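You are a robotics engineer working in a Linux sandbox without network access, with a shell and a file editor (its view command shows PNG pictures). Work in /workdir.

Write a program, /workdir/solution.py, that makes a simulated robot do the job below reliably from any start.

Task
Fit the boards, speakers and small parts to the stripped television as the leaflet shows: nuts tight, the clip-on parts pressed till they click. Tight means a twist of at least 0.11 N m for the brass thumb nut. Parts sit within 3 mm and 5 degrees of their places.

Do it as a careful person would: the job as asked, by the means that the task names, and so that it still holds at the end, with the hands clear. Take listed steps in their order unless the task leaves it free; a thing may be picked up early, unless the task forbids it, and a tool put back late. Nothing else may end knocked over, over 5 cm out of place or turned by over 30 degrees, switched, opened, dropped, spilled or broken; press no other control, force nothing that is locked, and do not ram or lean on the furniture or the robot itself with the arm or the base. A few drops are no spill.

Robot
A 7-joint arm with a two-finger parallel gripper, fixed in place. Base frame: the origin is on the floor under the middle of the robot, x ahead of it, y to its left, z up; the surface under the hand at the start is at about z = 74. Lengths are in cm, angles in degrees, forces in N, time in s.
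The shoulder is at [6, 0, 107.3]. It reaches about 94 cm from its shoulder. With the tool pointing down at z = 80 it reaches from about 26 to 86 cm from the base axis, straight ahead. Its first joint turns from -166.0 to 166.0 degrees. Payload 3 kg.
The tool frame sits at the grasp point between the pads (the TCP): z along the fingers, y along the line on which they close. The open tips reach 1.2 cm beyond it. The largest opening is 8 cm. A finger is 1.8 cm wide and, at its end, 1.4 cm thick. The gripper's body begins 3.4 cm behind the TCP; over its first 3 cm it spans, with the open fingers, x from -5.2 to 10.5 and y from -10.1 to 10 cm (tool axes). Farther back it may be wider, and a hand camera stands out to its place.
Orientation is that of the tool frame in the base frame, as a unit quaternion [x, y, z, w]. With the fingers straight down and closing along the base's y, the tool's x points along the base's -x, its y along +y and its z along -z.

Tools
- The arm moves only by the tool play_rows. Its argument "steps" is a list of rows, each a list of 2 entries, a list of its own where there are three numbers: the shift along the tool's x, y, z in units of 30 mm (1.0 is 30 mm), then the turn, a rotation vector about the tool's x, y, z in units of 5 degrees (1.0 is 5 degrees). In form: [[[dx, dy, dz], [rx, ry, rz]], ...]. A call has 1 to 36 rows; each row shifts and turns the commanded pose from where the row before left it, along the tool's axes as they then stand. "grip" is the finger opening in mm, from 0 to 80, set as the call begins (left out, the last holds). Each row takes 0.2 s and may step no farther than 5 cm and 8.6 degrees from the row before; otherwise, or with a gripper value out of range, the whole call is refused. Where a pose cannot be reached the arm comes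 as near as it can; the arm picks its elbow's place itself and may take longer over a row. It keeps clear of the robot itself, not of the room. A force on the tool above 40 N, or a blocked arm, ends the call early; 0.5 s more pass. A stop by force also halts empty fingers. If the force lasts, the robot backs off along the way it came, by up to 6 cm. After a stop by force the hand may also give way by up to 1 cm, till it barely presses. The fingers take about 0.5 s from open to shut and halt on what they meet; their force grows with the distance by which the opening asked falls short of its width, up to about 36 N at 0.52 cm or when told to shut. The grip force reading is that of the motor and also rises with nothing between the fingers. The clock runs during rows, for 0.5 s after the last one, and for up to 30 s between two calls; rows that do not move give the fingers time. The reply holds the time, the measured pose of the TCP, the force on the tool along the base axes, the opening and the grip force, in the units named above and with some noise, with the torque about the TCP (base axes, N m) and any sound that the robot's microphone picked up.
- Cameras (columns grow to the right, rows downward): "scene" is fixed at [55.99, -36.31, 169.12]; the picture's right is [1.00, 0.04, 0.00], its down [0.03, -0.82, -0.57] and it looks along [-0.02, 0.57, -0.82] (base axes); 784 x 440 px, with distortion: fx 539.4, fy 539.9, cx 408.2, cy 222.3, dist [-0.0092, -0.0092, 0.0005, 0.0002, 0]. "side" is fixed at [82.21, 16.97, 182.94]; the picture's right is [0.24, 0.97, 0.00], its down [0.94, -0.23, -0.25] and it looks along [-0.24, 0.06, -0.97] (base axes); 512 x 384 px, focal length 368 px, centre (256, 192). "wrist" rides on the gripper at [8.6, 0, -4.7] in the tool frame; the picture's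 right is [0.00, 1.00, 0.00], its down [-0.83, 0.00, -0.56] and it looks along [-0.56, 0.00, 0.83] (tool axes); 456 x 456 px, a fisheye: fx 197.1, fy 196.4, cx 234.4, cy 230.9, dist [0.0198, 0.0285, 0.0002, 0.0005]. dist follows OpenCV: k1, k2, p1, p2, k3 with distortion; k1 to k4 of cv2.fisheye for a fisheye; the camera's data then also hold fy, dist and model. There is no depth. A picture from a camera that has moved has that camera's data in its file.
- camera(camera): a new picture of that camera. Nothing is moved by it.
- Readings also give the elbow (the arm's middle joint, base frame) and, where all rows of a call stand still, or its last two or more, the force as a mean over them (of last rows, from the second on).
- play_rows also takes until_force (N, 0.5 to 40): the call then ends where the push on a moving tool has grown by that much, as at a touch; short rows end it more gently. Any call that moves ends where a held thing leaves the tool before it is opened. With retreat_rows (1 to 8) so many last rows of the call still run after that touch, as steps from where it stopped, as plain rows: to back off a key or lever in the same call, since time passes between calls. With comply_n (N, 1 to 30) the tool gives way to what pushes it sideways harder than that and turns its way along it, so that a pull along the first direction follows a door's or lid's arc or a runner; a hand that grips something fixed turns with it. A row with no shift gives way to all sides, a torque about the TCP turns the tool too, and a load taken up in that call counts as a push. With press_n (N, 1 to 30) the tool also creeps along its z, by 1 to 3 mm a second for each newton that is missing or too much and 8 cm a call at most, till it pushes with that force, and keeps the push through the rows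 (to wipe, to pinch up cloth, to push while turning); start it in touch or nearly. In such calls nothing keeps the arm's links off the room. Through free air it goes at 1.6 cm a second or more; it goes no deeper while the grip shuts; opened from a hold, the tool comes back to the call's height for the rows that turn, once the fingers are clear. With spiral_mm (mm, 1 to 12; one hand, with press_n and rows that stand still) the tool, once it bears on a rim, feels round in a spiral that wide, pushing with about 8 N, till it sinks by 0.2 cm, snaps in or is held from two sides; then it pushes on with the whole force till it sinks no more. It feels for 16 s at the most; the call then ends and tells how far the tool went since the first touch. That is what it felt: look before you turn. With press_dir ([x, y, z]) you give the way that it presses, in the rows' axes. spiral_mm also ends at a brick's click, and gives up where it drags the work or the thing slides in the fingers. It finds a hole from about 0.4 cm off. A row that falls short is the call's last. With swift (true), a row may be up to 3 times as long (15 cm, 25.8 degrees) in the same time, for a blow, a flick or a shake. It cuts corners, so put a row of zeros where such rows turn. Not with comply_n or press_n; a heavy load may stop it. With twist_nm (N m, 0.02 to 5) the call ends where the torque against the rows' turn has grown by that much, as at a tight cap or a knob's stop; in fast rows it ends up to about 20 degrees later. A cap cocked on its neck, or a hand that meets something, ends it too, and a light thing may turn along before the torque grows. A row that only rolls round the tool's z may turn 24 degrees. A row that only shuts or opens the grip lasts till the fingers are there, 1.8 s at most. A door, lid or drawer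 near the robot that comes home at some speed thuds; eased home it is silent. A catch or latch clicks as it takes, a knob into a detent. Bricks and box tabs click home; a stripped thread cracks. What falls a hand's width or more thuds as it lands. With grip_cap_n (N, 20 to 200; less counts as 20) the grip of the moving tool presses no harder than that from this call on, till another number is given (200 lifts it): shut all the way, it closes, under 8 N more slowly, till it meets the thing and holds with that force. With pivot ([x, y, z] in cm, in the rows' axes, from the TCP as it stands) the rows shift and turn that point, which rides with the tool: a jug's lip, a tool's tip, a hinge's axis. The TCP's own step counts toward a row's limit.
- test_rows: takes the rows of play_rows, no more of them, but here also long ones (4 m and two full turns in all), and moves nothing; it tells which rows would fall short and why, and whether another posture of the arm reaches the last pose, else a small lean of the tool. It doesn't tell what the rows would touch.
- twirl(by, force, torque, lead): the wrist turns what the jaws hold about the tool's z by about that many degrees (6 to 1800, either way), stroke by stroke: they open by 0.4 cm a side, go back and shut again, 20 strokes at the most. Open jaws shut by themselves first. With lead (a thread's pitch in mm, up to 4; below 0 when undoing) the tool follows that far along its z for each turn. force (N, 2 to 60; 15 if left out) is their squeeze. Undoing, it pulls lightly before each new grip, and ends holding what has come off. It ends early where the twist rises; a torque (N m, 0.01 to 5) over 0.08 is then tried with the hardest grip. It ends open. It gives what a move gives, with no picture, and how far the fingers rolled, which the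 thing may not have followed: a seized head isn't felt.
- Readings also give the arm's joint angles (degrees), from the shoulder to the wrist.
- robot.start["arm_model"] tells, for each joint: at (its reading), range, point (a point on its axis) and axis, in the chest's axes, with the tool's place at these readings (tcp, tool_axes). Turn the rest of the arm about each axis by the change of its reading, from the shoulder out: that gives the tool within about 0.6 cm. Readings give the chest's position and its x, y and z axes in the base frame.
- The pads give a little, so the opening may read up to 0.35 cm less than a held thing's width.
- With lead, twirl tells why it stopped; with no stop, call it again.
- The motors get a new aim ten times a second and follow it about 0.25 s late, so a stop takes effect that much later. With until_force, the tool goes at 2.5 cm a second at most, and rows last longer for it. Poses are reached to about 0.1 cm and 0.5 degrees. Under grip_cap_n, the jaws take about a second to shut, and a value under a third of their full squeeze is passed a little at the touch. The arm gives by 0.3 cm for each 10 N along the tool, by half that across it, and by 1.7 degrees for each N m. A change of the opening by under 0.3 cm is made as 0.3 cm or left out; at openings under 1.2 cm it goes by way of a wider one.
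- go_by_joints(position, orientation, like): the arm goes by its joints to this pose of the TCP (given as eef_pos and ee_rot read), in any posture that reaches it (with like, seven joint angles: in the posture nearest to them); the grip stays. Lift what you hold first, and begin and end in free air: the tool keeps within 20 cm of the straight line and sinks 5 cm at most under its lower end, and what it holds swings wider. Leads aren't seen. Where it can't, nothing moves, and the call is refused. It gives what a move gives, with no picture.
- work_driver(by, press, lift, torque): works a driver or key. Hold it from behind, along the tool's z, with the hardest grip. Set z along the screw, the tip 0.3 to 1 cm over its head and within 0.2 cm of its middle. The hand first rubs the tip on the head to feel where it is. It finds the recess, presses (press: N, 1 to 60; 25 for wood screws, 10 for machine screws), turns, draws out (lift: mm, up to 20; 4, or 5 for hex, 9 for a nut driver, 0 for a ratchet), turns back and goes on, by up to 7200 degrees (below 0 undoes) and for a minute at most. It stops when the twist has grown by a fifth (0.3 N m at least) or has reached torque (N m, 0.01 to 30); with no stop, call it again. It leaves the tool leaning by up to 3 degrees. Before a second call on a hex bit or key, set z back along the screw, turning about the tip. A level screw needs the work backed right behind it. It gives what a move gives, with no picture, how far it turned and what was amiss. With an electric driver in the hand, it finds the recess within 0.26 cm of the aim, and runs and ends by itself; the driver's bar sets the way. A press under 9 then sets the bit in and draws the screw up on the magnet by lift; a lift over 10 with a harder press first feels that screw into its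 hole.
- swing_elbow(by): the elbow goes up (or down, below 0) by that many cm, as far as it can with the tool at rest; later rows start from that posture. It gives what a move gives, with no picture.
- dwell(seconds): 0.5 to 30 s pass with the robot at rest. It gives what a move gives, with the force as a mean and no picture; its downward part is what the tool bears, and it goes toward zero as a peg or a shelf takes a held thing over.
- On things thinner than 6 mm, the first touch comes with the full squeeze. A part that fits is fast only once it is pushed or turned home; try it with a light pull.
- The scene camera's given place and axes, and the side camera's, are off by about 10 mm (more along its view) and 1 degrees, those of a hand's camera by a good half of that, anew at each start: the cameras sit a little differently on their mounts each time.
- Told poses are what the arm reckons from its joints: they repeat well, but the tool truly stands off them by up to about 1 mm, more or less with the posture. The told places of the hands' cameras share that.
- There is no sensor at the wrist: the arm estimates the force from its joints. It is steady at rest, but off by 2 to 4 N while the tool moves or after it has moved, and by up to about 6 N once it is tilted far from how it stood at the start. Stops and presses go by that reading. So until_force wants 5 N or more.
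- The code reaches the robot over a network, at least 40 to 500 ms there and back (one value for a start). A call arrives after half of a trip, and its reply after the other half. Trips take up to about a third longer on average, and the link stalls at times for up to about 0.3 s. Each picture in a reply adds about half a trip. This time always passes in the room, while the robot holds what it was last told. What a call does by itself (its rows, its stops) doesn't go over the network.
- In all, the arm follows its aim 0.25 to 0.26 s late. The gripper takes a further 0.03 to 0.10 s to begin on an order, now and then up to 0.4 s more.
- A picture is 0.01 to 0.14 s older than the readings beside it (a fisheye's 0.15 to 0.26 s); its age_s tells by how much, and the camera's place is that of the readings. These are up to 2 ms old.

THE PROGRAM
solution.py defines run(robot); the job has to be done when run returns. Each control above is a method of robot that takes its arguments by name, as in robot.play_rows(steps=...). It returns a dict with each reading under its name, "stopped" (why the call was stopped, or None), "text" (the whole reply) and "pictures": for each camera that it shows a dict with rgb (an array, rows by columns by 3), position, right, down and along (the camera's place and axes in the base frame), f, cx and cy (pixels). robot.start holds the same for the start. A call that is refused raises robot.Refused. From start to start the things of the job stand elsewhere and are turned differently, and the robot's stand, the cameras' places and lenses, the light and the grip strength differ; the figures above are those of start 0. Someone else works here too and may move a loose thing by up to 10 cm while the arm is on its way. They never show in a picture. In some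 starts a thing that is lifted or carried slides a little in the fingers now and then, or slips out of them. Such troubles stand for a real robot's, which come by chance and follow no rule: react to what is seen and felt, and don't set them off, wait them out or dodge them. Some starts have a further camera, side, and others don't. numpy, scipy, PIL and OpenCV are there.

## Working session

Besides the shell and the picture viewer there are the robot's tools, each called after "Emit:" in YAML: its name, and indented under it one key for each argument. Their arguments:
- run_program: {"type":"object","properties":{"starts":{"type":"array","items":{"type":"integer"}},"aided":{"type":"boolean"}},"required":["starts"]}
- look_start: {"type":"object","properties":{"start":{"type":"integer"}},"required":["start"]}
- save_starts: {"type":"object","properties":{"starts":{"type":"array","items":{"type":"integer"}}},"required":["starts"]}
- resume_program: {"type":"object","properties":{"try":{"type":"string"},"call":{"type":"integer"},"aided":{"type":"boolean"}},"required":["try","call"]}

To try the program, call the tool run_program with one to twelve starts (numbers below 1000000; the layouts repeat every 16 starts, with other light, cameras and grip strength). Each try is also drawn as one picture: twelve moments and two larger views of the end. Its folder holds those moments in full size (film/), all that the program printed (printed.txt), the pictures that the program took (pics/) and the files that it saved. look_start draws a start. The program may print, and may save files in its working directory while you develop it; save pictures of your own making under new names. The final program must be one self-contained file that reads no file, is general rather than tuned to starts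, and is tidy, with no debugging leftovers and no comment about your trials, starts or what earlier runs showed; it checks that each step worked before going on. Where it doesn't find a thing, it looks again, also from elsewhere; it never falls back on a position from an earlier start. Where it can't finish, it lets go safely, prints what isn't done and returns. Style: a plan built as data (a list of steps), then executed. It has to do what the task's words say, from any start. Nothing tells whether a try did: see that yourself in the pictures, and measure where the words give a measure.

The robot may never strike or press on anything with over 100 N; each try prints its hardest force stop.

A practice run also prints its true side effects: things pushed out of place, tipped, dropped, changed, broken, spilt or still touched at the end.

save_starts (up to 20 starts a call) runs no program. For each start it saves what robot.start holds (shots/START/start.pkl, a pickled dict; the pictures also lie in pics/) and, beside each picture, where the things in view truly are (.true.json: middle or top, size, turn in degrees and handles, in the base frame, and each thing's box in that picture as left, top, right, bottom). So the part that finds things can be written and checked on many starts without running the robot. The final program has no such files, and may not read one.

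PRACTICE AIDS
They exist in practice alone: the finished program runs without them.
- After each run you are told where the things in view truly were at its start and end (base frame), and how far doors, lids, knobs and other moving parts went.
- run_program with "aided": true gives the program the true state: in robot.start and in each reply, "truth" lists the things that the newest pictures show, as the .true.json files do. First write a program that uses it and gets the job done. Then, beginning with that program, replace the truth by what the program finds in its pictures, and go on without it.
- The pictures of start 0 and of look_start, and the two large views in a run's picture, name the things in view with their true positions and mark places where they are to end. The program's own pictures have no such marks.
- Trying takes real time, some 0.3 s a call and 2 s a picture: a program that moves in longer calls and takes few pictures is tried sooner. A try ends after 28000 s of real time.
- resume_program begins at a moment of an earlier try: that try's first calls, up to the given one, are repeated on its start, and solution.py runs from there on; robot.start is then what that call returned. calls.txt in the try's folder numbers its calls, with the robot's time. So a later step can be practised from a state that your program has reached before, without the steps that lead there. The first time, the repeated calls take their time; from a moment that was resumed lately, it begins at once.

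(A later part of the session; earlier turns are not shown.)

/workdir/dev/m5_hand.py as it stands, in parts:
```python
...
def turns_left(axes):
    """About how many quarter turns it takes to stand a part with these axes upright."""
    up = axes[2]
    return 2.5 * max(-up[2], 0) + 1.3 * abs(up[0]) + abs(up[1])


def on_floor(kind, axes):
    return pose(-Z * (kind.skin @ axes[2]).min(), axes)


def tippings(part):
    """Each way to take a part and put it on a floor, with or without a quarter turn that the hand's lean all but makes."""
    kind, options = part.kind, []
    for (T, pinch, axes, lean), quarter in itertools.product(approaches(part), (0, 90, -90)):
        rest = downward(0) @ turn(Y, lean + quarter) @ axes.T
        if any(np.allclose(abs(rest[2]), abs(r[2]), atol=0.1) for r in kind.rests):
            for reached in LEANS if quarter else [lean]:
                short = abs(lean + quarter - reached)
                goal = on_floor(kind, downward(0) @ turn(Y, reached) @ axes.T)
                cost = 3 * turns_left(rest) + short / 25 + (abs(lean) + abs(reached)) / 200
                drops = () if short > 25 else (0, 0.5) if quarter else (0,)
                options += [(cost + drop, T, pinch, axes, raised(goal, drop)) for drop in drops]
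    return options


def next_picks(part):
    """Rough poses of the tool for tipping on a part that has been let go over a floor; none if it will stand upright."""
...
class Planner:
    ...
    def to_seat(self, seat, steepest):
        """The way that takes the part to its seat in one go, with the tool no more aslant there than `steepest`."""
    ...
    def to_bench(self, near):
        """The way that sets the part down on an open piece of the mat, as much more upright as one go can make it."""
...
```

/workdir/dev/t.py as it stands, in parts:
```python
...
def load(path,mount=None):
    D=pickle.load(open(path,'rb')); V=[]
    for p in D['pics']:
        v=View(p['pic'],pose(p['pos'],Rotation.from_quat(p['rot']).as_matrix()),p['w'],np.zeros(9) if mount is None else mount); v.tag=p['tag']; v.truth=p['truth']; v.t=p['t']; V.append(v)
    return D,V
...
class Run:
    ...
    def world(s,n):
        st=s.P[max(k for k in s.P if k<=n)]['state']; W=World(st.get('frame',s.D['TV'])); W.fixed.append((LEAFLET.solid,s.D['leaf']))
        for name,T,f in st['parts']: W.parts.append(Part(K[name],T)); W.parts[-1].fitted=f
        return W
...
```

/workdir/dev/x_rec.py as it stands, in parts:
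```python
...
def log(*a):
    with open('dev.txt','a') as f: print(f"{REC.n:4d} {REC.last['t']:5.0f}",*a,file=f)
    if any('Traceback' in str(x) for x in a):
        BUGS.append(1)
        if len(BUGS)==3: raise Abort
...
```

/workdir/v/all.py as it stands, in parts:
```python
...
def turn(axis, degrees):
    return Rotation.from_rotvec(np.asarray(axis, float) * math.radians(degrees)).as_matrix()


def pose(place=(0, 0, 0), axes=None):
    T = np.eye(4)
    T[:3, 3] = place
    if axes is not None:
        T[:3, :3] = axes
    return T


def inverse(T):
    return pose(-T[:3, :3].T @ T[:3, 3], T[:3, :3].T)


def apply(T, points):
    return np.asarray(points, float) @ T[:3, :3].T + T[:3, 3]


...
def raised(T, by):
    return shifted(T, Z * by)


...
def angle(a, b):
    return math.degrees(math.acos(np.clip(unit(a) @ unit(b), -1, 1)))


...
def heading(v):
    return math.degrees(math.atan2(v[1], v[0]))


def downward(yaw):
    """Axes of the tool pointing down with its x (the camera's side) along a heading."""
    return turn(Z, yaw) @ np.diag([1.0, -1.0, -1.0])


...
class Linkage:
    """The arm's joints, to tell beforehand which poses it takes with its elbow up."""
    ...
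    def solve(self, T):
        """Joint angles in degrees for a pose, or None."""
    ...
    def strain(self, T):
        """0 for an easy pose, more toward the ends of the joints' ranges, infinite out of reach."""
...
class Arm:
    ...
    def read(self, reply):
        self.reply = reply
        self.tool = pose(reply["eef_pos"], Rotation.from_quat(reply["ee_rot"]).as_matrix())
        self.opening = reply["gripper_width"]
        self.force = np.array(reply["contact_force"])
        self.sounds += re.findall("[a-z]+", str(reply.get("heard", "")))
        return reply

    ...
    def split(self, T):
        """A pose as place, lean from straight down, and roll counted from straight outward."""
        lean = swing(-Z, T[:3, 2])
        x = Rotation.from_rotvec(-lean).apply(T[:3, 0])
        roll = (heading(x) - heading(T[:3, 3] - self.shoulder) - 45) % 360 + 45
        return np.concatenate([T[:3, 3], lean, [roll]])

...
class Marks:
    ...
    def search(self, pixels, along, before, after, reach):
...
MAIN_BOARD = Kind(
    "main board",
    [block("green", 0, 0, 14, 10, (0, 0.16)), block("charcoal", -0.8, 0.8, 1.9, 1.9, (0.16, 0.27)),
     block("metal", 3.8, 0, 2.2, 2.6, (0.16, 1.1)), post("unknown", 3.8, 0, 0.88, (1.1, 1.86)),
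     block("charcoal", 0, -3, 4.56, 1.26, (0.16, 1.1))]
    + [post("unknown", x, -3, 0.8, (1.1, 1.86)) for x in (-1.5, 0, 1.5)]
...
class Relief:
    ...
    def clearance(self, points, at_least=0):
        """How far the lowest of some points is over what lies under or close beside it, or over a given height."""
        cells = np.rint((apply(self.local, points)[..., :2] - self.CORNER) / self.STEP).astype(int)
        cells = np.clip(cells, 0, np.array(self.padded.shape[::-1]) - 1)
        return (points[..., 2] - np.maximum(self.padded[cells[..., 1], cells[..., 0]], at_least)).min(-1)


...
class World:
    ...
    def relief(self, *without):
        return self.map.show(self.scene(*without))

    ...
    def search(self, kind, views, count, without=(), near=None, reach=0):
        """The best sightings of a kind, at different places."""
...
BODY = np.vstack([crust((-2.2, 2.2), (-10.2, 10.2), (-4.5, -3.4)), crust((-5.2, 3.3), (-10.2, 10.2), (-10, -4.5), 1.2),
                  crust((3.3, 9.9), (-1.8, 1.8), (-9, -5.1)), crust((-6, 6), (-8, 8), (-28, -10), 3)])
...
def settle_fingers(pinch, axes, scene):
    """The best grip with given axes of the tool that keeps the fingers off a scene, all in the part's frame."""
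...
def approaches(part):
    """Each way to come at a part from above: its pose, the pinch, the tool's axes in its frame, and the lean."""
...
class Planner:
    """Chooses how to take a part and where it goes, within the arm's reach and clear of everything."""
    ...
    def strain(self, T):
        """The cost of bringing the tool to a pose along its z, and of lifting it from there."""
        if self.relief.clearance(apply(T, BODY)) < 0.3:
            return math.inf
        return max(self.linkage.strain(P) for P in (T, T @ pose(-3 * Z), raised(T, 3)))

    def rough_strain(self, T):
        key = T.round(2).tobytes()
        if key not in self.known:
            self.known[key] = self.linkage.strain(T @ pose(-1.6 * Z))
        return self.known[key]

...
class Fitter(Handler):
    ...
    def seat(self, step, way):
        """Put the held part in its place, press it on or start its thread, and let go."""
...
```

```bash
cd /workdir/dev; cat > jq.py <<'E'
"jq.py run from-to [name]: joints per reply"
import pickle,re,sys
D=pickle.load(open(f'/workdir/runs/{sys.argv[1]}/log.pkl','rb')); lo,hi=map(int,sys.argv[2].split('-'))
for n,name,kw,k,t in D['replies']:
    if lo<=n<=hi and (len(sys.argv)<4 or re.search(sys.argv[3],name)):
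        g=lambda key:(re.search('^'+key+r'[^:]*: (.*)',t,re.M) or [0,''])[1]
        r=lambda s:[round(x) for x in eval(s)]
        print(n,name[:5],k,r(g('eef_pos')),'q',r(g('joint angles')),'el',round(eval(g('elbow'))[2]),g('stopped')[:110],g('heard'))
E
python jq.py 019_start10 195-272 'twirl|swing'; python jq.py 019_start10 268-279; python - <<'E'
import pickle
D=pickle.load(open('/workdir/runs/019_start10/log.pkl','rb'))
for n,name,kw,k,t in D['replies']:
    if n in (272,): print(t[t.index('chest axes'):][:900])
import pickle
print(pickle.load(open('/workdir/shots/0/start.pkl','rb'))['arm_model']['range'])
E
```

```text
199 twirl 0 [51, 35, 80] q [49, 30, -10, 122, 9, 28, 52] el 131  
204 twirl 0 [51, 35, 80] q [39, 30, 0, 123, 1, 27, 16] el 131 the twist at the wrist rose to the torque asked for 
209 twirl 0 [51, 35, 80] q [48, 30, -9, 122, 10, 28, 70] el 131  
214 twirl 0 [51, 35, 80] q [37, 30, 1, 122, -1, 28, 20] el 131 the twist at the wrist rose to the torque asked for 
219 twirl 0 [51, 35, 80] q [47, 30, -8, 122, 8, 29, 74] el 130  
224 twirl 0 [51, 35, 80] q [82, 40, -43, 120, 46, 38, 82] el 128 the twist at the wrist rose to the torque asked for 
230 twirl 0 [51, 35, 80] q [33, 30, 5, 122, -5, 28, -57] el 131  
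240 twirl 0 [51, 35, 80] q [33, 30, 5, 123, -5, 26, -12] el 131 the twist at the wrist rose to the torque asked for 
245 twirl 0 [51, 35, 80] q [42, 30, -4, 123, 4, 28, 42] el 131  
250 twirl 0 [51, 35, 80] q [28, 30, 9, 123, -10, 28, -9] el 131 the twist at the wrist rose to the torque asked for 
255 twirl 0 [51, 35, 80] q [39, 30, -1, 123, 1, 28, 46] el 131  
260 twirl 0 [51, 35, 80] q [36, 30, 2, 123, -2, 28, 35] el 131 the twist at the wrist rose to the torque asked for 
265 twirl 0 [51, 35, 80] q [48, 30, -10, 122, 10, 28, 87] el 131  
270 twirl 0 [51, 35, 80] q [105, 70, -71, 117, 79, 64, 120] el 116 the arm has no room for the strokes 
268 play_ 1 [51, 35, 80] q [48, 30, -10, 122, 10, 29, 87] el 131  
269 play_ 1 [51, 35, 80] q [48, 30, -9, 122, 10, 29, 87] el 131  
270 twirl 0 [51, 35, 80] q [105, 70, -71, 117, 79, 64, 120] el 116 the arm has no room for the strokes 
271 play_ 4 [50, 35, 83] q [110, 84, -83, 117, 88, 81, 119] el 109  
272 play_ 8 [50, 35, 83] q [110, 84, -83, 117, 88, 81, 119] el 109  
273 play_ 8 [50, 35, 83] q [110, 84, -83, 117, 88, 81, 119] el 109  
274 play_ 8 [50, 35, 83] q [110, 84, -83, 117, 88, 81, 119] el 109  
275 play_ 1 [50, 35, 85] q [110, 86, -86, 118, 88, 84, 119] el 109  
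276 play_ 12 [45, 25, 83] q [118, 78, -82, 137, 88, 75, 119] el 113  
277 play_ 10 [44, 23, 82] q [118, 75, -81, 140, 88, 72, 118] el 114  
278 play_ 9 [44, 22, 82] q [119, 74, -81, 142, 88, 72, 119] el 115  
279 play_ 1 [44, 22, 84] q [120, 79, -85, 142, 88, 78, 119] el 113  
chest axes: [[1.0, 0.0, 0.0], [0.0, 1.0, 0.0], [0.0, 0.0, 1.0]]
[[-164.0, 164.0], [-99.0, 99.0], [-164.0, 164.0], [6.0, 174.0], [-164.0, 164.0], [-33.0, 179.0], [-209.0, 119.0]]
```

```bash
cd /workdir/dev; python jq.py 019_start0 570-594 | cut -c1-150; python lg.py 019_start0 3 3 | cut -c1-200|head -14;  python lg.py 019_start0 2 2 | cut -c1-200|head -14
```

```text
571 play_ 13 [64, 35, 82] q [-9, 55, 47, 95, -49, 53, -153] el 121  
573 play_ 18 [65, 36, 82] q [11, 47, 24, 92, -23, 46, -16] el 124  
575 play_ 9 [66, 38, 95] q [11, 38, 27, 86, -19, 61, -19] el 128  
577 play_ 18 [67, 37, 92] q [-4, 51, 49, 82, -40, 66, -160] el 123  
579 play_ 9 [75, 28, 81] q [-5, 64, 40, 72, -42, 59, -161] el 116  
581 play_ 25 [69, 21, 80] q [4, 43, 16, 100, -19, 38, -22] el 125 the force on the tool passed its limit at 40 N (the readings are from after the stop
582 play_ 1 [69, 21, 82] q [3, 40, 16, 101, -18, 40, -22] el 126  
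583 play_ 9 [53, 21, 80] q [3, 25, 18, 133, -18, 24, -16] el 133  
585 play_ 18 [52, 19, 80] q [-26, 32, 43, 134, -48, 30, -147] el 131  
587 play_ 27 [52, 19, 80] q [30, 22, -6, 138, 7, 21, 85] el 134  
589 play_ 10 [51, 18, 80] q [18, 21, 3, 140, -4, 19, 40] el 134  
591 play_ 4 [51, 18, 79] q [18, 23, 3, 139, -4, 18, 40] el 133  
592 play_ 4 [51, 18, 78] q [18, 23, 3, 139, -4, 18, 40] el 133 the force on the tool changed by as much as was asked; the commanded pose now lies on t
593 play_ 1 [51, 18, 80] q [18, 21, 3, 140, -4, 19, 40] el 134  
594 play_ 1 [51, 18, 82] q [18, 18, 4, 140, -4, 22, 40] el 135  
# 019_start0
117 262 == 3 nylon spacer 457
123 280 identify nylon spacer .00/0.00/0.00 t7/0 e[-24.2 30.1 -2.3]
133 306 identify nylon spacer .03/0.00/0.04 t85/0 e[-3.5 42. -.7]
139 318 identify nylon spacer .50/0.30/0.17 t90/0 e[-9.1 36.5 1.9]
141 327 pick axY o1.7 G[1.2 0 1.4] sl44 tilt46 c2.54 share .30 moved [-.03 .15 .]
145 333 shut .78 for 1.2 [-.05 -.01 .04 .2 0 .2] 35.9
147 336 trouble the fingers did not shut on the nylon spacer as meant 1.68
154 350 identify nylon spacer .41/0.34/0.23 t91/0 e[-8.9 36.6 1.9]
156 354 identify nylon spacer .38/0.35/0.26 t87/0 e[-8.9 36.6 1.9]
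158 359 identify nylon spacer .39/0.35/0.23 t87/0 e[-8.9 36.6 1.9]
168 382 identify nylon spacer .05/0.00/0.01 t64/0 e[-25.4 28.4 -2.5]
174 396 identify nylon spacer .02/0.00/0.02 t12/0 e[-26. 31.6 -2.1]
194 438 identify nylon spacer 1.25/0.63/0.36 t1/0 e[0 .1 .]
# 019_start0
89 203 == 2 nylon spacer 367
95 217 identify nylon spacer 1.39/0.67/0.48 t0/0 e[0 .1 .1]
97 224 pick axY o2.4 G[0 0 1.4] sl0 tilt0 c0.00 share .58 moved [-.01 .01 -.01]
101 230 shut 1.06 for 1.2 [.05 .04 -.06 -.1 .1 -.2] 36.2
104 236 held .40>0.40 [-.02 .02 -.08 0 -.7 -.] t0/0 e[.1 .1 .1]
104 236 tv .44 [.04 .03 .01] [.03 .01 .1]
107 239 over [-.01 .06 2.22] 1.9
108 241 down [-.01 .04 1.91] F[1. 0 2.] w1.06 stop 4
109 249 spiral [-.02 -.09 -.] F[0 2. 3.] w1.06 stop 10 SANK {went [-.01, -.11, .01], }
110 251 press 12 [59.24 29.57 77.79] F[-4. -1. 14.] w1.06
112 254 open [.1 .4 1.6] []
117 262 tv .48 [-.04 0 .] [.01 -.01 .1]
117 262 check .41 [.06 -.03 .06 -.2 -.5 -.] t1/0 e[.1 .1 .1] []
```

```bash
cd /workdir/dev; python lg.py 019_start6 5 7 ' tv ' | awk '{printf "%s:%s | ", $1, $0; print ""}' | sed 's/^[0-9]*://' | awk 'NR%6==0' | cut -c1-80 | head -24;  python lg.py 019_start14 5 7 'trouble|FAIL|blocked|stuck|set down|spiral|pick|shut|pulled|down|turned' | cut -c1-150 | head -60
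```

```text
283 748 tv .42 [0 0 .02] [-.01 .09 .] | 
313 856 tv .58 [-.01 -.01 .] [0 .06 .] | 
343 983 tv .49 [.02 -.05 .02] [.01 .04 .] | 
373 1118 tv .61 [.01 -.02 .01] [-.02 .07 .] | 
420 1294 tv .40 [.02 -.08 -.03] [.06 -.11 -.1] | 
450 1422 tv .47 [0 -.03 .04] [.02 -.14 -.1] | 
480 1555 tv .49 [.72 -.44 .02] [.13 .01 -.7] | 
658 2005 == 6 thumb nut 2928 | 
# 019_start14
201 422 == 5 thumb nut 684
209 441 pick axY o2.8 G[0 0 2.] sl0 tilt2 c-.02 share .38 moved [.01 -.04 -.01]
213 446 shut 1.48 for 1.62 [-.02 -.01 -.01 0 0 .1] 39.9
221 462 down [-.06 -.05 .48] F[0 0 2.] w1.44 stop 5
222 466 spiral [-.18 -.12 .49] F[-2. -3. 2.] w1.39 stop 10 SANK {went [-.13, -.08, .01], }
223 470 turned [.05 -.19 .44] F[3. -4. 8.] w1.39
225 473 pulled .0 F[2. -3. 3.] w1.39 stop 5
349 1156 trouble the thumb nut does not sit fast in its place 8.0
358 1172 pick axY o2.8 G[0 0 1.5] sl0 tilt1 c-.03 share .38 moved [.01 0 -.01]
362 1178 shut 1.5 for 1.62 [-.1 -.01 -.25 .5 -.4 .3] 40.1
363 1179 stuck .17146428199482525 F[-4. -5. 4.] w1.5 stop 3
449 1797 trouble the thumb nut does not sit fast in its place 7.98
458 1816 pick axY o2.8 G[0 0 1.5] sl0 tilt0 c0.03 share .35 moved [.03 -.01 -.]
462 1822 shut 1.5 for 1.62 [-.03 0 0 .2 .1 -.2] 40.1
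463 1823 stuck .13038404810404994 F[-2. -2. 1.] w1.5 stop 3
476 1903 twirl [-.13 .02 .87] .18 F[0 0 2.] w0.0 the jaws are shut, and hold nothing {'fingers rolled': .0, 'strokes': 0}
487 1923 trouble the thumb nut does not sit fast in its place 8.0
506 1969 pick axY o2.8 G[0 0 1.5] sl0 tilt1 c0.08 share .36 moved [.03 -.02 -.01]
510 1975 shut 1.46 for 1.62 [-.07 .05 .02 0 -.1 -.3] 40.6
511 1976 stuck .1100000000000046 F[1. 1. 2.] w1.44 stop 3
530 2041 trouble the thumb nut does not sit fast in its place 7.81
563 2130 pick axY o2.1 G[-.5 0 -.2] sl139 tilt40 c6.42 share .41 moved [.04 -.01 .01]
565 2133 blocked .978651654665666 [.9 -1.7 .3]
566 2134 trouble the fingers met something on their way to the thumb nut 2.13
575 2158 pick axY o2.8 G[-.4 0 1.8] sl0 tilt2 c0.09 share .32 moved [0 -.02 .01]
579 2164 shut 1.43 for 1.62 [0 -.02 .03 0 .1 -.3] 40.0
582 2175 trouble the arm did not get where it was sent (stop 3: the force on the tool passed its limit at 40 N (the readings are from after the stop);
586 2188 set down -.13 [-.3 -.6 1.7]
588 2191 FAIL the arm did not get where it was sent (stop 3: the force on the tool passed its limit at 40 N (the readings are from after the stop); th
588 2191 == 6 thumb nut 3339
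634 2292 pick axY o2.8 G[0 0 1.9] sl0 tilt1 c-.02 share .33 moved [.11 -.1 .03]
638 2297 shut 1.41 for 1.62 [.04 -.03 -.05 -.1 -.2 -.2] 39.9
639 2299 stuck .12369316876852876 F[-3. -4. 2.] w1.41 stop 3
642 2303 trouble the thumb nut does not come up 2.81
705 2425 trouble there is no place to look from 8.0
744 2511 pick axY o2.8 G[0 0 1.9] sl0 tilt1 c-.03 share .33 moved [-.01 -.01 -.02]
748 2517 shut 1.5 for 1.62 [-.03 .04 .08 -.2 -.1 .] 40.2
749 2518 stuck .10000000000000853 F[2. -1. 2.] w1.5 stop 3
752 2522 trouble the thumb nut does not come up 2.79
763 2545 pick axY o2.8 G[0 0 1.9] sl0 tilt2 c-.04 share .34 moved [-.01 0 -.01]
767 2550 shut 1.43 for 1.62 [.07 .04 -.03 -.1 -.3 .3] 40.2
768 2552 stuck .10295630140986402 F[-1. -2. 2.] w1.43 stop 3
771 2556 trouble the thumb nut does not come up 2.81
780 2575 pick axY o2.8 G[0 0 1.9] sl0 tilt1 c-.03 share .31 moved [.02 -.04 -.]
784 2581 shut 1.48 for 1.62 [.01 .04 -.03 -.2 .1 -.3] 39.9
785 2582 stuck .07211102550928121 F[-1. -1. 1.] w1.48 stop 3
788 2586 trouble the thumb nut does not come up 2.79
797 2605 pick axY o2.8 G[0 0 1.9] sl0 tilt0 c-.04 share .37 moved [.02 -.03 -.]
801 2610 shut 1.43 for 1.62 [0 -.04 .02 .2 0 .1] 39.8
802 2611 stuck .08485281374238557 F[1. 0 1.] w1.43 stop 3
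805 2615 trouble the thumb nut does not come up 2.81
806 2616 FAIL the thumb nut does not come up
806 2616 == 7 thumb nut 3912
814 2634 pick axY o2.8 G[0 0 1.9] sl0 tilt1 c-.02 share .31 moved [.02 -.05 -.]
818 2640 shut 1.48 for 1.62 [-.04 .02 -.04 -.2 -.1 .1] 40.3
819 2641 stuck .12688577540449628 F[0 -3. 2.] w1.48 stop 3
822 2645 trouble the thumb nut does not come up 2.79
831 2665 pick axY o2.8 G[0 0 1.9] sl0 tilt2 c-.03 share .36 moved [.01 -.07 .01]
835 2670 shut 1.48 for 1.62 [0 -.01 .06 -.1 -.3 .2] 39.4
```

```bash
cd /workdir/dev; python lg.py 019_start14 5 5 | awk '$1>=531 && $1<=588' | cut -c1-170; python jq.py 019_start14 556-590 | cut -c1-130; head -c 600 ../runs/019_start0/calls.txt; grep -n "^ *58[01]" ../runs/019_start0/calls.txt | cut -c1-300
```

```text
537 2061 identify thumb nut -.70/0.00/0.15 t70/90 e[13. 9. -.]
561 2110 identify thumb nut .47/0.43/0.13 t179/180 e[0 0 .]
563 2130 pick axY o2.1 G[-.5 0 -.2] sl139 tilt40 c6.42 share .41 moved [.04 -.01 .01]
565 2133 blocked .978651654665666 [.9 -1.7 .3]
566 2134 trouble the fingers met something on their way to the thumb nut 2.13
573 2148 identify thumb nut .58/0.32/0.10 t2/0 e[0 -.1 -.]
575 2158 pick axY o2.8 G[-.4 0 1.8] sl0 tilt2 c0.09 share .32 moved [0 -.02 .01]
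579 2164 shut 1.43 for 1.62 [0 -.02 .03 0 .1 -.3] 40.0
582 2175 trouble the arm did not get where it was sent (stop 3: the force on the tool passed its limit at 40 N (the readings are from after the stop); the commanded pose 
586 2188 set down -.13 [-.3 -.6 1.7]
587 2189 open [-.1 -.5 1.2] []
588 2191 FAIL the arm did not get where it was sent (stop 3: the force on the tool passed its limit at 40 N (the readings are from after the stop); the commanded pose is 
556 play_ 16 [44, 22, 80] q [26, 16, 3, 148, -3, 16, -116] el 135  
558 play_ 18 [45, 21, 79] q [58, 19, -25, 147, 28, 18, 10] el 135  
560 play_ 11 [47, 22, 80] q [44, 19, -14, 143, 13, 19, -38] el 134  
562 play_ 12 [48, 22, 78] q [51, 40, -21, 110, 4, 72, -18] el 126  
564 play_ 5 [47, 22, 77] q [51, 40, -21, 111, 4, 70, -18] el 126  
565 play_ 4 [47, 21, 76] q [51, 40, -21, 112, 5, 69, -18] el 126 the force on the tool changed by as much as was asked; the comman
566 play_ 1 [48, 22, 78] q [51, 40, -21, 110, 4, 72, -18] el 127  
567 play_ 1 [48, 22, 80] q [51, 38, -21, 110, 3, 74, -18] el 128  
568 play_ 12 [45, 28, 79] q [49, 22, -11, 140, 12, 19, -37] el 134  
570 play_ 18 [41, 24, 79] q [14, 18, 16, 150, -20, 14, -165] el 135  
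572 play_ 27 [45, 24, 79] q [71, 24, -33, 143, 39, 21, 58] el 133  
574 play_ 16 [43, 25, 79] q [51, 20, -14, 147, 19, 12, -24] el 134  
576 play_ 5 [43, 25, 78] q [50, 22, -12, 146, 20, 11, -25] el 134  
577 play_ 4 [43, 25, 77] q [48, 24, -10, 145, 21, 10, -26] el 133  
578 play_ 3 [43, 25, 76] q [47, 25, -9, 145, 21, 8, -27] el 132  
579 play_ 4 [43, 25, 76] q [47, 25, -9, 145, 21, 8, -27] el 132  
580 play_ 5 [43, 25, 78] q [50, 21, -12, 146, 19, 12, -25] el 134  
581 play_ 36 [38, 42, 80] q [31, 28, 20, 130, -22, 26, -151] el 132  
582 play_ 4 [38, 42, 80] q [30, 28, 21, 129, -22, 26, -152] el 132 the force on the tool passed its limit at 40 N (the readings ar
583 play_ 1 [38, 42, 81] q [28, 26, 22, 130, -20, 28, -152] el 132  
584 play_ 36 [43, 25, 77] q [47, 23, -10, 146, 17, 10, -24] el 133  
585 play_ 2 [43, 25, 77] q [48, 23, -10, 146, 17, 10, -24] el 133  
586 play_ 17 [43, 25, 76] q [45, 26, -7, 145, 19, 8, -25] el 132 the force on the tool changed by as much as was asked; the comman
587 play_ 4 [43, 25, 76] q [45, 26, -7, 145, 19, 8, -25] el 132  
588 play_ 4 [43, 25, 79] q [48, 20, -11, 147, 16, 12, -22] el 134  
589 play_ 9 [46, 27, 79] q [51, 23, -14, 139, 16, 19, -12] el 133  
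1 0.1 s camera
2 3.9 s play_rows
3 4.1 s camera
4 7.5 s play_rows
5 7.6 s camera
6 10.4 s play_rows
7 10.6 s camera
8 13.4 s play_rows
9 13.6 s camera
10 18.0 s play_rows
11 18.1 s camera
12 21.5 s play_rows
13 21.7 s camera
14 24.5 s play_rows
15 24.8 s camera
16 27.4 s play_rows
17 27.5 s camera
18 30.9 s play_rows
19 31.1 s camera
20 34.5 s play_rows
21 34.7 s camera
22 37.5 s play_rows
23 37.6 s camera
24 39.4 s play_rows
25 40.8 s play_rows
26 44.7 s play_rows
27 45.9 s play_rows
28 52.9 s play_rows
29 53.1 s camera
30 57.0 s play_rows
31 57.2 s camera
32 61.6 s play_rows
33 61.7 s camera580:580 1965.7 s camera
581:581 1970.2 s play_rows
```

```bash
cd /workdir/dev; python lg.py 019_start6 5 6 | awk '$1>=475 && $1<=660' | grep -v "twirl" | cut -c1-170 | head -50; python lg.py 019_start0 5 5 | awk '$1>=537 && $1<=590' | cut -c1-170
```

```text
475 1536 tv .59 [.28 -.21 .05] [.05 -.14 -.2]
480 1555 tv .49 [.72 -.44 .02] [.13 .01 -.7]
485 1565 tv .22 [2.08 -1.68 .01] [.74 -.07 .4]
485 1565 check .05 [-.01 -.06 .41 -.2 0 -.] t0/0 e[1.5 -1.4 .] []
485 1565 trouble the thumb nut does not sit fast in its place 7.99
492 1579 identify thumb nut .21/0.21/0.16 t10/0 e[.1 .1 -.7]
502 1603 identify thumb nut .35/0.18/0.04 t103/0 e[0 -.1 .3]
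504 1608 identify thumb nut .20/0.20/0.01 t88/0 e[0 .1 .2]
510 1625 identify thumb nut -.44/0.08/0.02 t82/0 e[9.2 -11.6 -3.7]
530 1668 identify thumb nut .55/0.24/0.26 t83/0 e[-26. 23.5 -4.3]
536 1685 identify supply board 1.08/0.58/0.27 t0/0 e[0 0 -.1]
538 1692 pick axY o3.2 G[.6 0 2.6] sl28 tilt28 c0.73 share .53 moved [.06 -.05 .03]
542 1699 shut 2.74 for 2.66 [-.05 -.11 -.3 .1 .4 .1] 38.9
545 1707 set down 2.16 [-2.2 2.3 9.3]
546 1709 open [.5 1.9 -.4] []
553 1723 identify thumb nut .97/0.46/0.24 t0/0 e[-.1 0 -.]
555 1729 pick axY o2.8 G[0 0 1.9] sl0 tilt0 c0.02 share .40 moved [.03 -.02 -.]
559 1736 shut 1.42 for 1.62 [.03 .03 -.08 -.4 0 -.] 38.8
562 1745 held .40>0.40 [-.01 .02 -.02 -.1 -1.1 -.] t1/1 e[-.1 -.1 -.1]
562 1745 tv .14 [4.05 -3.24 -.] [.9 .29 -.2]
568 1763 tv .12 [-.48 -2.25 .] [-.76 -1.5 18.4]
568 1763 tv .61 [8.38 -3.32 -.03] [3.74 2.7 33.7]
571 1776 held .00>0.00 [0 0 0 0 0 -.] t1/1 e[0 -.1 -.1]
571 1776 tv .29 [18.92 -2.86 .] [3.28 3.31 33.2]
574 1784 over [-.96 .08 1.73] 0
575 1785 down [-.85 .04 1.74] F[1. 0 2.] w1.42 stop 4
576 1803 spiral [-1.03 .36 1.74] F[-1. 0 8.] w1.42 {'out of reach, approached as far as the arm can': 'row 9, 10 (row 9: the arm is stretched; short by .0 cm and .0 degre
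580 1809 trouble the arm did not get where it was sent (out of reach) 1.42
583 1821 set down -.25 [.6 1.2 .7]
584 1823 open [.9 1.3 .5] []
591 1839 identify thumb nut .88/0.45/0.25 t1/0 e[-.1 0 -.]
593 1844 pick axY o2.8 G[0 0 1.9] sl0 tilt1 c-.04 share .43 moved [-.01 -.01 .01]
597 1851 shut 1.49 for 1.62 [.05 .08 -.02 -.2 -.1 .1] 39.2
600 1864 set down .02 [-2.4 1.8 .5]
601 1866 open [.1 1.2 .1] []
608 1884 identify thumb nut .86/0.43/0.24 t1/0 e[0 0 -.]
610 1895 pick axY o2.8 G[0 0 1.9] sl0 tilt1 c-.03 share .41 moved [.01 .03 .01]
614 1902 shut 1.42 for 1.62 [.04 .04 -.03 0 -.1 .1] 38.9
618 1918 set down -.0 [-.7 .9 .3]
619 1919 open [-3.3 -5.8 .9] []
626 1932 identify thumb nut .88/0.42/0.28 t0/0 e[-.1 -.1 -.]
628 1941 pick axY o2.8 G[0 0 1.9] sl0 tilt0 c-.04 share .34 moved [.03 -.03 .]
630 1944 blocked .9186496992924413 [-1.1 .4 -.1]
631 1946 trouble the fingers met something on their way to the thumb nut 2.87
638 1958 identify thumb nut 1.02/0.47/0.30 t1/0 e[-.1 -.1 -.]
640 1968 pick axY o2.8 G[0 0 1.9] sl0 tilt1 c-.03 share .38 moved [.02 -.02 -.]
643 1974 blocked .951135610906591 [.4 .1 3.6]
644 1974 trouble the fingers met something on their way to the thumb nut 2.84
651 1990 identify thumb nut 1.00/0.45/0.25 t1/0 e[0 -.1 -.]
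653 1998 pick axY o2.8 G[0 0 1.9] sl0 tilt1 c-.02 share .36 moved [0 .02 .02]
543 1880 identify thumb nut .00/0.00/0.00 t27/0 e[10.8 4.4 -4.6]
553 1904 identify thumb nut .44/0.22/0.02 t73/0 e[.2 .2 .2]
555 1910 identify thumb nut .71/0.42/0.21 t1/0 e[.1 .1 .1]
557 1921 pick axY o2.8 G[0 0 1.9] sl0 tilt1 c-.04 share .40 moved [0 .01 -.01]
561 1927 shut 1.43 for 1.62 [0 -.03 -.07 -.2 -.2 -.6] 36.3
562 1928 stuck .11045361017187122 F[-3. -3. 2.] w1.4 stop 3
564 1931 open [.9 -.6 1.6] []
565 1933 trouble the thumb nut does not come up 2.8
572 1944 identify thumb nut .42/0.19/0.00 t100/0 e[0 .2 .2]
574 1951 identify thumb nut .30/0.19/0.02 t99/0 e[0 .2 .3]
581 1970 trouble the arm did not get where it was sent (stop 18: the force on the tool passed its limit at 40 N (the readings are from after the stop); the commanded pose
588 1985 identify thumb nut .51/0.41/0.18 t0/0 e[.1 0 .]
590 1995 pick axY o2.8 G[0 0 1.9] sl0 tilt0 c-.01 share .46 moved [-.02 -.01 -.01]
```

```bash
cd /workdir/dev; python - <<'E'
import pickle,numpy as np
np.set_printoptions(precision=1,suppress=True)
for s,lo in ((0,500),(14,440),(6,455)):
    D=pickle.load(open(f'/workdir/runs/019_start{s}/log.pkl','rb')); last=None; print('#',s)
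    for p in D['pics']:
        b=[q for q in p['truth'] if 'main board' in q['name']]
        if b and p['state'] and p['n']>200:
            T=[T for k,T,f in p['state']['parts'] if k=='main board'][0]
            cur=(*b[0]['centre'],b[0]['yaw'],b[0]['tilt'])
            if last is None or np.abs(np.array(cur)-last).max()>0.5+(np.abs(np.array(cur)-last).argmax()>2):
                print(p['n'],cur,'model',T[:3,3]); last=np.array(cur)
E
python jq.py 019_start6 468-486 'twirl|swing'| cut -c1-150; python jq.py 019_start14 440-530 'twirl|swing'| cut -c1-150
```

```text
# 0
203 (85.7, 17.1, 76.8, -87.0, 0) model [85.8 17.3 75.5]
230 (66.4, 28.1, 80.6, -45.0, 1) model [85.8 17.2 75.8]
240 (66.3, 28.0, 78.6, -45.0, 0) model [66.3 28.2 77.6]
584 (69.0, 19.0, 78.6, -52.0, 0) model [76.9 19.  77.6]
# 14
201 (62.8, 38.5, 78.6, -45.0, 0) model [62.7 38.5 77.6]
494 (62.4, 37.7, 78.6, -47.0, 0) model [67.3 28.1 76.9]
522 (58.0, 33.5, 78.6, -52.0, 0) model [67.3 28.1 76.9]
573 (59.9, 32.1, 78.6, -49.0, 0) model [29.6 77.7 76.6]
590 (57.5, 34.8, 78.6, -55.0, 0) model [29.6 77.7 76.6]
592 (50.1, 32.2, 78.6, -66.0, 0) model [29.6 77.7 76.6]
664 (56.7, 28.1, 78.6, -55.0, 0) model [29.6 77.7 76.6]
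667 (53.9, 29.7, 78.6, -57.0, 0) model [29.6 77.7 76.6]
842 (53.5, 28.9, 78.6, -59.0, 0) model [29.6 77.7 76.6]
# 6
201 (85.1, 34.9, 76.2, 19.0, 8) model [84.8 34.6 75.1]
218 (78.8, 27.2, 76.8, -79.0, 0) model [78.8 27.1 75.8]
231 (59.2, 42.2, 80.5, -45.0, 1) model [78.8 27.1 75.8]
241 (59.3, 42.3, 78.6, -45.0, 0) model [59.2 42.2 77.6]
506 (65.9, 48.0, 78.6, -32.0, 0) model [62.3 38.9 77.4]
549 (64.9, 44.5, 78.6, -14.0, 0) model [62.3 38.9 77.4]
562 (65.8, 47.0, 78.6, -12.0, 0) model [62.3 38.9 77.4]
469 twirl 0 [58, 49, 80] q [34, 50, 12, 85, -13, 46, -68] el 121 the twist at the wrist rose to the torque asked for 
474 twirl 0 [58, 49, 80] q [39, 49, 6, 86, -6, 45, -12] el 122  
479 twirl 0 [58, 49, 80] q [43, 50, 1, 85, -1, 46, 18] el 121 the twist at the wrist rose to the torque asked for 
443 twirl 0 [61, 45, 80] q [45, 49, -7, 86, 8, 45, 87] el 122  
470 twirl 0 [61, 45, 80] q [50, 50, -14, 86, 15, 46, 118] el 122  
476 twirl 0 [61, 43, 80] q [15, 52, 28, 88, -29, 48, -104] el 121 the jaws are shut, and hold nothing 
519 twirl 0 [62, 42, 80] q [25, 48, 14, 88, -15, 45, -56] el 122 the force on the tool changed by as much as was asked; the commanded pose is now the 
```

```bash
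cd /workdir/dev; python - <<'E'
import re,glob,collections,numpy as np
good=collections.defaultdict(list); bad=collections.defaultdict(list)
for f in sorted(glob.glob('/workdir/runs/01[6-9]*/dev.txt')):
    for l in open(f):
        m=re.match(r' *(\d+) +\d+ identify (.*?) (-?[\d.]+)/([\d.]+)/([\d.]+) t(\d+)(?:/(\d+) e\[(.*)\])?',l)
        if not m: continue
        if '019' in f and int(m[1])>440: continue
        e=np.linalg.norm(np.array(m[8].split(),float)) if m[8] else -1
        (good if 0<=e<0.6 or e<0 else bad)[m[2]].append((float(m[3]),float(m[4])))
for k in good: 
    g=sorted(good[k]); print(k,len(g),'good',g[:5],'med',g[len(g)//2],'| bad',sorted(bad[k])[-5:])
E
cat m2_solid.py | sed -n '/^def fit/,$p'
```

```text
nylon spacer 55 good [(0.63, 0.37), (0.95, 0.41), (1.0, 0.55), (1.02, 0.42), (1.06, 0.55)] med (1.25, 0.63) | bad [(0.41, 0.34), (0.49, 0.27), (0.5, 0.3), (0.52, 0.0), (0.54, 0.0)]
main board 17 good [(0.69, 0.16), (1.07, 0.34), (1.07, 0.35), (1.1, 0.44), (1.13, 0.38)] med (1.14, 0.43) | bad []
thumb nut 21 good [(0.65, 0.45), (0.69, 0.41), (0.72, 0.44), (0.76, 0.47), (0.79, 0.43)] med (0.91, 0.43) | bad [(-0.68, 0.0), (-0.39, 0.06)]
heat sink 2 good [(1.23, 0.59), (1.32, 0.65)] med (1.32, 0.65) | bad []
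socket plate 4 good [(0.12, 0.14), (1.25, 0.6), (1.29, 0.65), (1.33, 0.7)] med (1.29, 0.65) | bad []
mains inlet 6 good [(1.17, 0.63), (1.18, 0.61), (1.2, 0.57), (1.3, 0.56), (1.37, 0.64)] med (1.3, 0.56) | bad []
supply board 4 good [(1.07, 0.5), (1.09, 0.48), (1.09, 0.51), (1.11, 0.44)] med (1.09, 0.51) | bad []
timing board 3 good [(1.07, 0.45), (1.23, 0.57), (1.31, 0.61)] med (1.23, 0.57) | bad []
tin shield 3 good [(1.19, 0.49), (1.27, 0.46), (1.3, 0.47)] med (1.27, 0.46) | bad []
speaker 6 good [(1.26, 0.47), (1.26, 0.53), (1.34, 0.53), (1.35, 0.54), (1.37, 0.59)] med (1.35, 0.54) | bad []
cable saddle 22 good [(0.0, 0.0), (0.94, 0.39), (1.04, 0.45), (1.04, 0.46), (1.14, 0.53)] med (1.17, 0.63) | bad []
key block 3 good [(1.12, 0.52), (1.2, 0.58), (1.23, 0.6)] med (1.2, 0.58) | bad []
def fit(views, solid, T, others, spread, reaches=(4, 2, 2), about=None):
    """Refine a pose by the edges in some views.

    `spread` says how far it may shift along and turn about (degrees) the axes of `about`, by default its middle.
    """
    spread = np.concatenate([spread[:3], np.radians(spread[3:])])
    about, x = T @ pose(solid.centre) if about is None else about, np.zeros(6)

    def posed(x):
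        return about @ twist(x) @ inverse(about) @ T

    def errors(x):
        return np.concatenate([m.errors(posed(x)) for m in marks])

    for reach in reaches:
        marks = [Marks(view, solid, posed(x), others, reach) for view in views]
        weights = np.concatenate([m.weight for m in marks])
        x = adjust(errors, weights, x, spread, reach / 3.3)[0]
    return Fit(posed(x), weights @ np.exp(-(errors(x) / 0.8) ** 2), len(weights))
```

```bash
cd /workdir/dev; export OMP_NUM_THREADS=1 OPENBLAS_NUM_THREADS=1; sed -n '/^class Run/,/^def /p' t.py | head -40
cat > /tmp/q.py <<'E'
exec(open('/workdir/dev/t.py').read())
np.set_printoptions(precision=2,suppress=True)
R=Run('019_start4'); W=R.world(189); L=Linkage(pickle.load(open('/workdir/shots/4/start.pkl','rb')))
p=[p for p in W.parts if p.kind is MAIN_BOARD][0]; print(p.T)
P=Planner(W,L,p); seat=W.frame@pose((10,1.4,1.2))
LEANS=LEANS+(-44,-50)
for T,pinch,axes,lean in approaches(p):
    A=T@pose(pinch.mid,axes)
    s=P.rough_strain(A)
    if s<9:
        scene=[(solid,inverse(T)@Q) for solid,Q in P.scene+[(p.kind.solid,T)]]
        g=settle_fingers(pinch,axes,scene)
        print(pinch.axis,pinch.mid,lean,round(s,2),g and (round(g.cost,2),round(P.strain(T@g.G),2),P.relief.clearance(apply(T@g.G,BODY)),(T@g.G)[:3,2],L.solve(T@g.G),L.solve(raised(T@g.G,3))))
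E
python /tmp/q.py
```

```text
class Run:
    "a recorded try: R.view(n) is the picture of call n, R.world(n) the program's world then"
    def __init__(s,name):
        s.path='/workdir/runs/'+name; s.D=pickle.load(open(s.path+'/log.pkl','rb')); s.P={p['n']:p for p in s.D['pics']}
        s.files=dict(zip(s.P,sorted(glob.glob(s.path+'/pics/*_wrist.png'),key=lambda f:int(f.split('/')[-1].split('_')[0]))[1:]))
    def view(s,n):
        n=max(k for k in s.P if k<=n); p=s.P[n]
        v=View(dict(p['pic'],rgb=np.array(Image.open(s.files[n]).convert('RGB'))),pose(p['pos'],Rotation.from_quat(p['rot']).as_matrix()),p['w'],s.D['mount']); v.truth=p['truth']; v.tag=p['tag']; v.state=p['state']; v.n=n; return v
    def world(s,n):
        st=s.P[max(k for k in s.P if k<=n)]['state']; W=World(st.get('frame',s.D['TV'])); W.fixed.append((LEAFLET.solid,s.D['leaf']))
        for name,T,f in st['parts']: W.parts.append(Part(K[name],T)); W.parts[-1].fitted=f
        return W
    def text(s,n): return [r for r in s.D['replies'] if r[0]==n][0]
def first_views(name,count=11):
[[ 0.8  -0.57  0.15 88.32]
 [ 0.58  0.82  0.05 28.67]
 [-0.15  0.05  0.99 75.31]
 [ 0.    0.    0.    1.  ]]
[0. 1. 0.] [ 0.   -3.    0.63] -44 0.93 (np.float64(1.27), np.float64(0.69), np.float64(0.8959241931276409), array([ 0.45,  0.37, -0.82]), array([ 16.71,  77.53,   0.  ,  47.54,  31.56,  25.11, -42.76]), array([ 16.7 ,  72.37,   0.  ,  52.62,  31.48,  25.18, -42.67]))
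[0. 1. 0.] [ 0.   -3.    0.63] -50 0.99 (np.float64(1.32), inf, np.float64(-0.2974279698027118), array([ 0.52,  0.41, -0.75]), array([ 17.71,  77.23,  -0.  ,  49.6 ,  45.17,  19.23, -54.98]), array([ 17.69,  72.14,  -0.  ,  54.54,  44.98,  19.36, -54.79]))
```

```bash
cd /workdir/dev; export OMP_NUM_THREADS=1 OPENBLAS_NUM_THREADS=1; sed -i 's/-33, -38, 41, 46, 50)   # degrees about the closing line; above 0 the camera.s side is up/-33, -38, 41, -43, 46, 50)   # degrees about the closing line; above 0 the camera is up/' m5_hand.py; grep -n "^LEANS" m5_hand.py
cat > /tmp/q.py <<'E'
exec(open('/workdir/dev/t.py').read())
np.set_printoptions(precision=2,suppress=True)
R=Run('019_start4'); W=R.world(189); L=Linkage(pickle.load(open('/workdir/shots/4/start.pkl','rb')))
p=[p for p in W.parts if p.kind is MAIN_BOARD][0]; T0=p.T; seat=W.frame@pose((10,1.4,1.2))
def desc(T,g):
    A=T@g.G
    return f"ax{'XYZ'[g.pinch.axis.argmax()]} w{g.pinch.width:.1f} G{g.G[:3,3].round(1)} sl{angle(g.G[:3,2],-Z):.0f} tilt{angle(A[:3,2],-Z):.0f} c{g.cost:.2f}"
rng=np.random.default_rng(0)
for k in range(10):
    p.T=T0 if k==0 else pose(T0[:3,3]+rng.normal(0,1,3)*(1,1,0),turn(Z,rng.normal(0,10))@T0[:3,:3]); line=f"r{np.linalg.norm((p.centre-L.shoulder)[:2]):.0f}"
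    for _ in range(3):
        P=Planner(W,L,p); f=P.to_seat(seat,25)
        if f: line+=f' | seat {desc(*f[:2])} ={f.cost:.1f}'; break
        f=P.to_bench(seat[:3,3])
        if not f: line+=' | NO'; break
        line+=f' | {desc(*f[:2])} ={f.cost:.1f} ->{apply(inverse(W.frame),f.goal[:3,3]).round(0)} {heading(f.goal[:3,0]):.0f}'; p.T=f.goal
    print(line)
E
python /tmp/q.py
```

```text
29:LEANS = (0, 12, -12, 22, -22, -28, 33, -33, -38, 41, -43, 46, 50)   # degrees about the closing line; above 0 the camera is up
r87 | NO
r87 | NO
r87 | NO
r86 | NO
r85 | axY w1.3 G[-0.8 -3.   1.9] sl33 tilt24 c1.12 =1.7 ->[35.  5. -1.] 80 | seat axX w2.2 G[ 3.8 -0.   1.6] sl0 tilt0 c0.71 =1.6
r87 | NO
r88 | NO
r88 | NO
r87 | NO
r87 | NO
```

```bash
cd /workdir/dev; export OMP_NUM_THREADS=1 OPENBLAS_NUM_THREADS=1
python - <<'E'
p='m5_hand.py'; s=open(p).read()
old=s[s.index("            for reached in LEANS if quarter else [lean]:"):s.index("    return options\n\n\ndef next_picks")]
new='''            for reached in LEANS if quarter or lean < -35 else [lean]:
                short = abs(lean + quarter - reached)
                goal = on_floor(kind, downward(0) @ turn(Y, reached) @ axes.T)
                cost = 3 * turns_left(rest) + short / 25 + (abs(lean) + abs(reached)) / 200
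                drops = () if short > 25 else (0, 0.5) if quarter else (0,)
                options += [(cost + drop, T, pinch, axes, raised(goal, drop)) for drop in drops]
'''
s=s.replace(old,new); open(p,'w').write(s)
E
python /tmp/q.py
```

```text
r87 | axY w1.3 G[-1.1 -3.   1.9] sl43 tilt34 c1.30 =2.9 ->[35.  5. -0.] 80 | seat axX w2.2 G[3.8 0.4 1.7] sl12 tilt13 c0.90 =2.1
r87 | axY w1.3 G[-1.1 -3.   1.9] sl43 tilt34 c1.30 =3.0 ->[35.  5. -0.] 80 | seat axX w2.2 G[3.8 0.4 1.7] sl12 tilt13 c0.90 =2.1
r87 | axY w1.3 G[-1.1 -3.   1.9] sl43 tilt34 c1.30 =3.6 ->[35.  5. -0.] 80 | seat axX w2.2 G[3.8 0.4 1.7] sl12 tilt13 c0.90 =2.1
r86 | axY w1.3 G[-1.3 -3.   1.9] sl38 tilt29 c1.22 =2.4 ->[35.  5. -0.] 80 | seat axX w2.2 G[3.8 0.4 1.7] sl12 tilt13 c0.90 =2.1
r85 | axY w1.3 G[-0.8 -3.   1.9] sl33 tilt24 c1.12 =1.7 ->[35.  5. -1.] 80 | seat axX w2.2 G[ 3.8 -0.   1.6] sl0 tilt0 c0.71 =1.6
r87 | axY w1.3 G[-1.1 -3.   1.9] sl43 tilt34 c1.30 =3.5 ->[35.  5. -0.] 80 | seat axX w2.2 G[3.8 0.4 1.7] sl12 tilt13 c0.90 =2.1
r88 | axY w1.3 G[-1.1 -3.   1.9] sl43 tilt34 c1.30 =3.5 ->[35.  5. -0.] 80 | seat axX w2.2 G[3.8 0.4 1.7] sl12 tilt13 c0.90 =2.1
r88 | axY w1.3 G[-1.1 -3.   1.9] sl43 tilt34 c1.30 =2.8 ->[35.  5. -0.] 80 | seat axX w2.2 G[3.8 0.4 1.7] sl12 tilt13 c0.90 =2.1
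r87 | axY w1.3 G[-1.3 -3.   1.9] sl38 tilt29 c1.22 =2.5 ->[35.  5. -0.] 80 | seat axX w2.2 G[3.8 0.4 1.7] sl12 tilt13 c0.90 =2.1
r87 | axY w1.3 G[-1.1 -3.   1.9] sl43 tilt34 c1.30 =3.2 ->[35.  5. -0.] 80 | seat axX w2.2 G[3.8 0.4 1.7] sl12 tilt13 c0.90 =2.1
```

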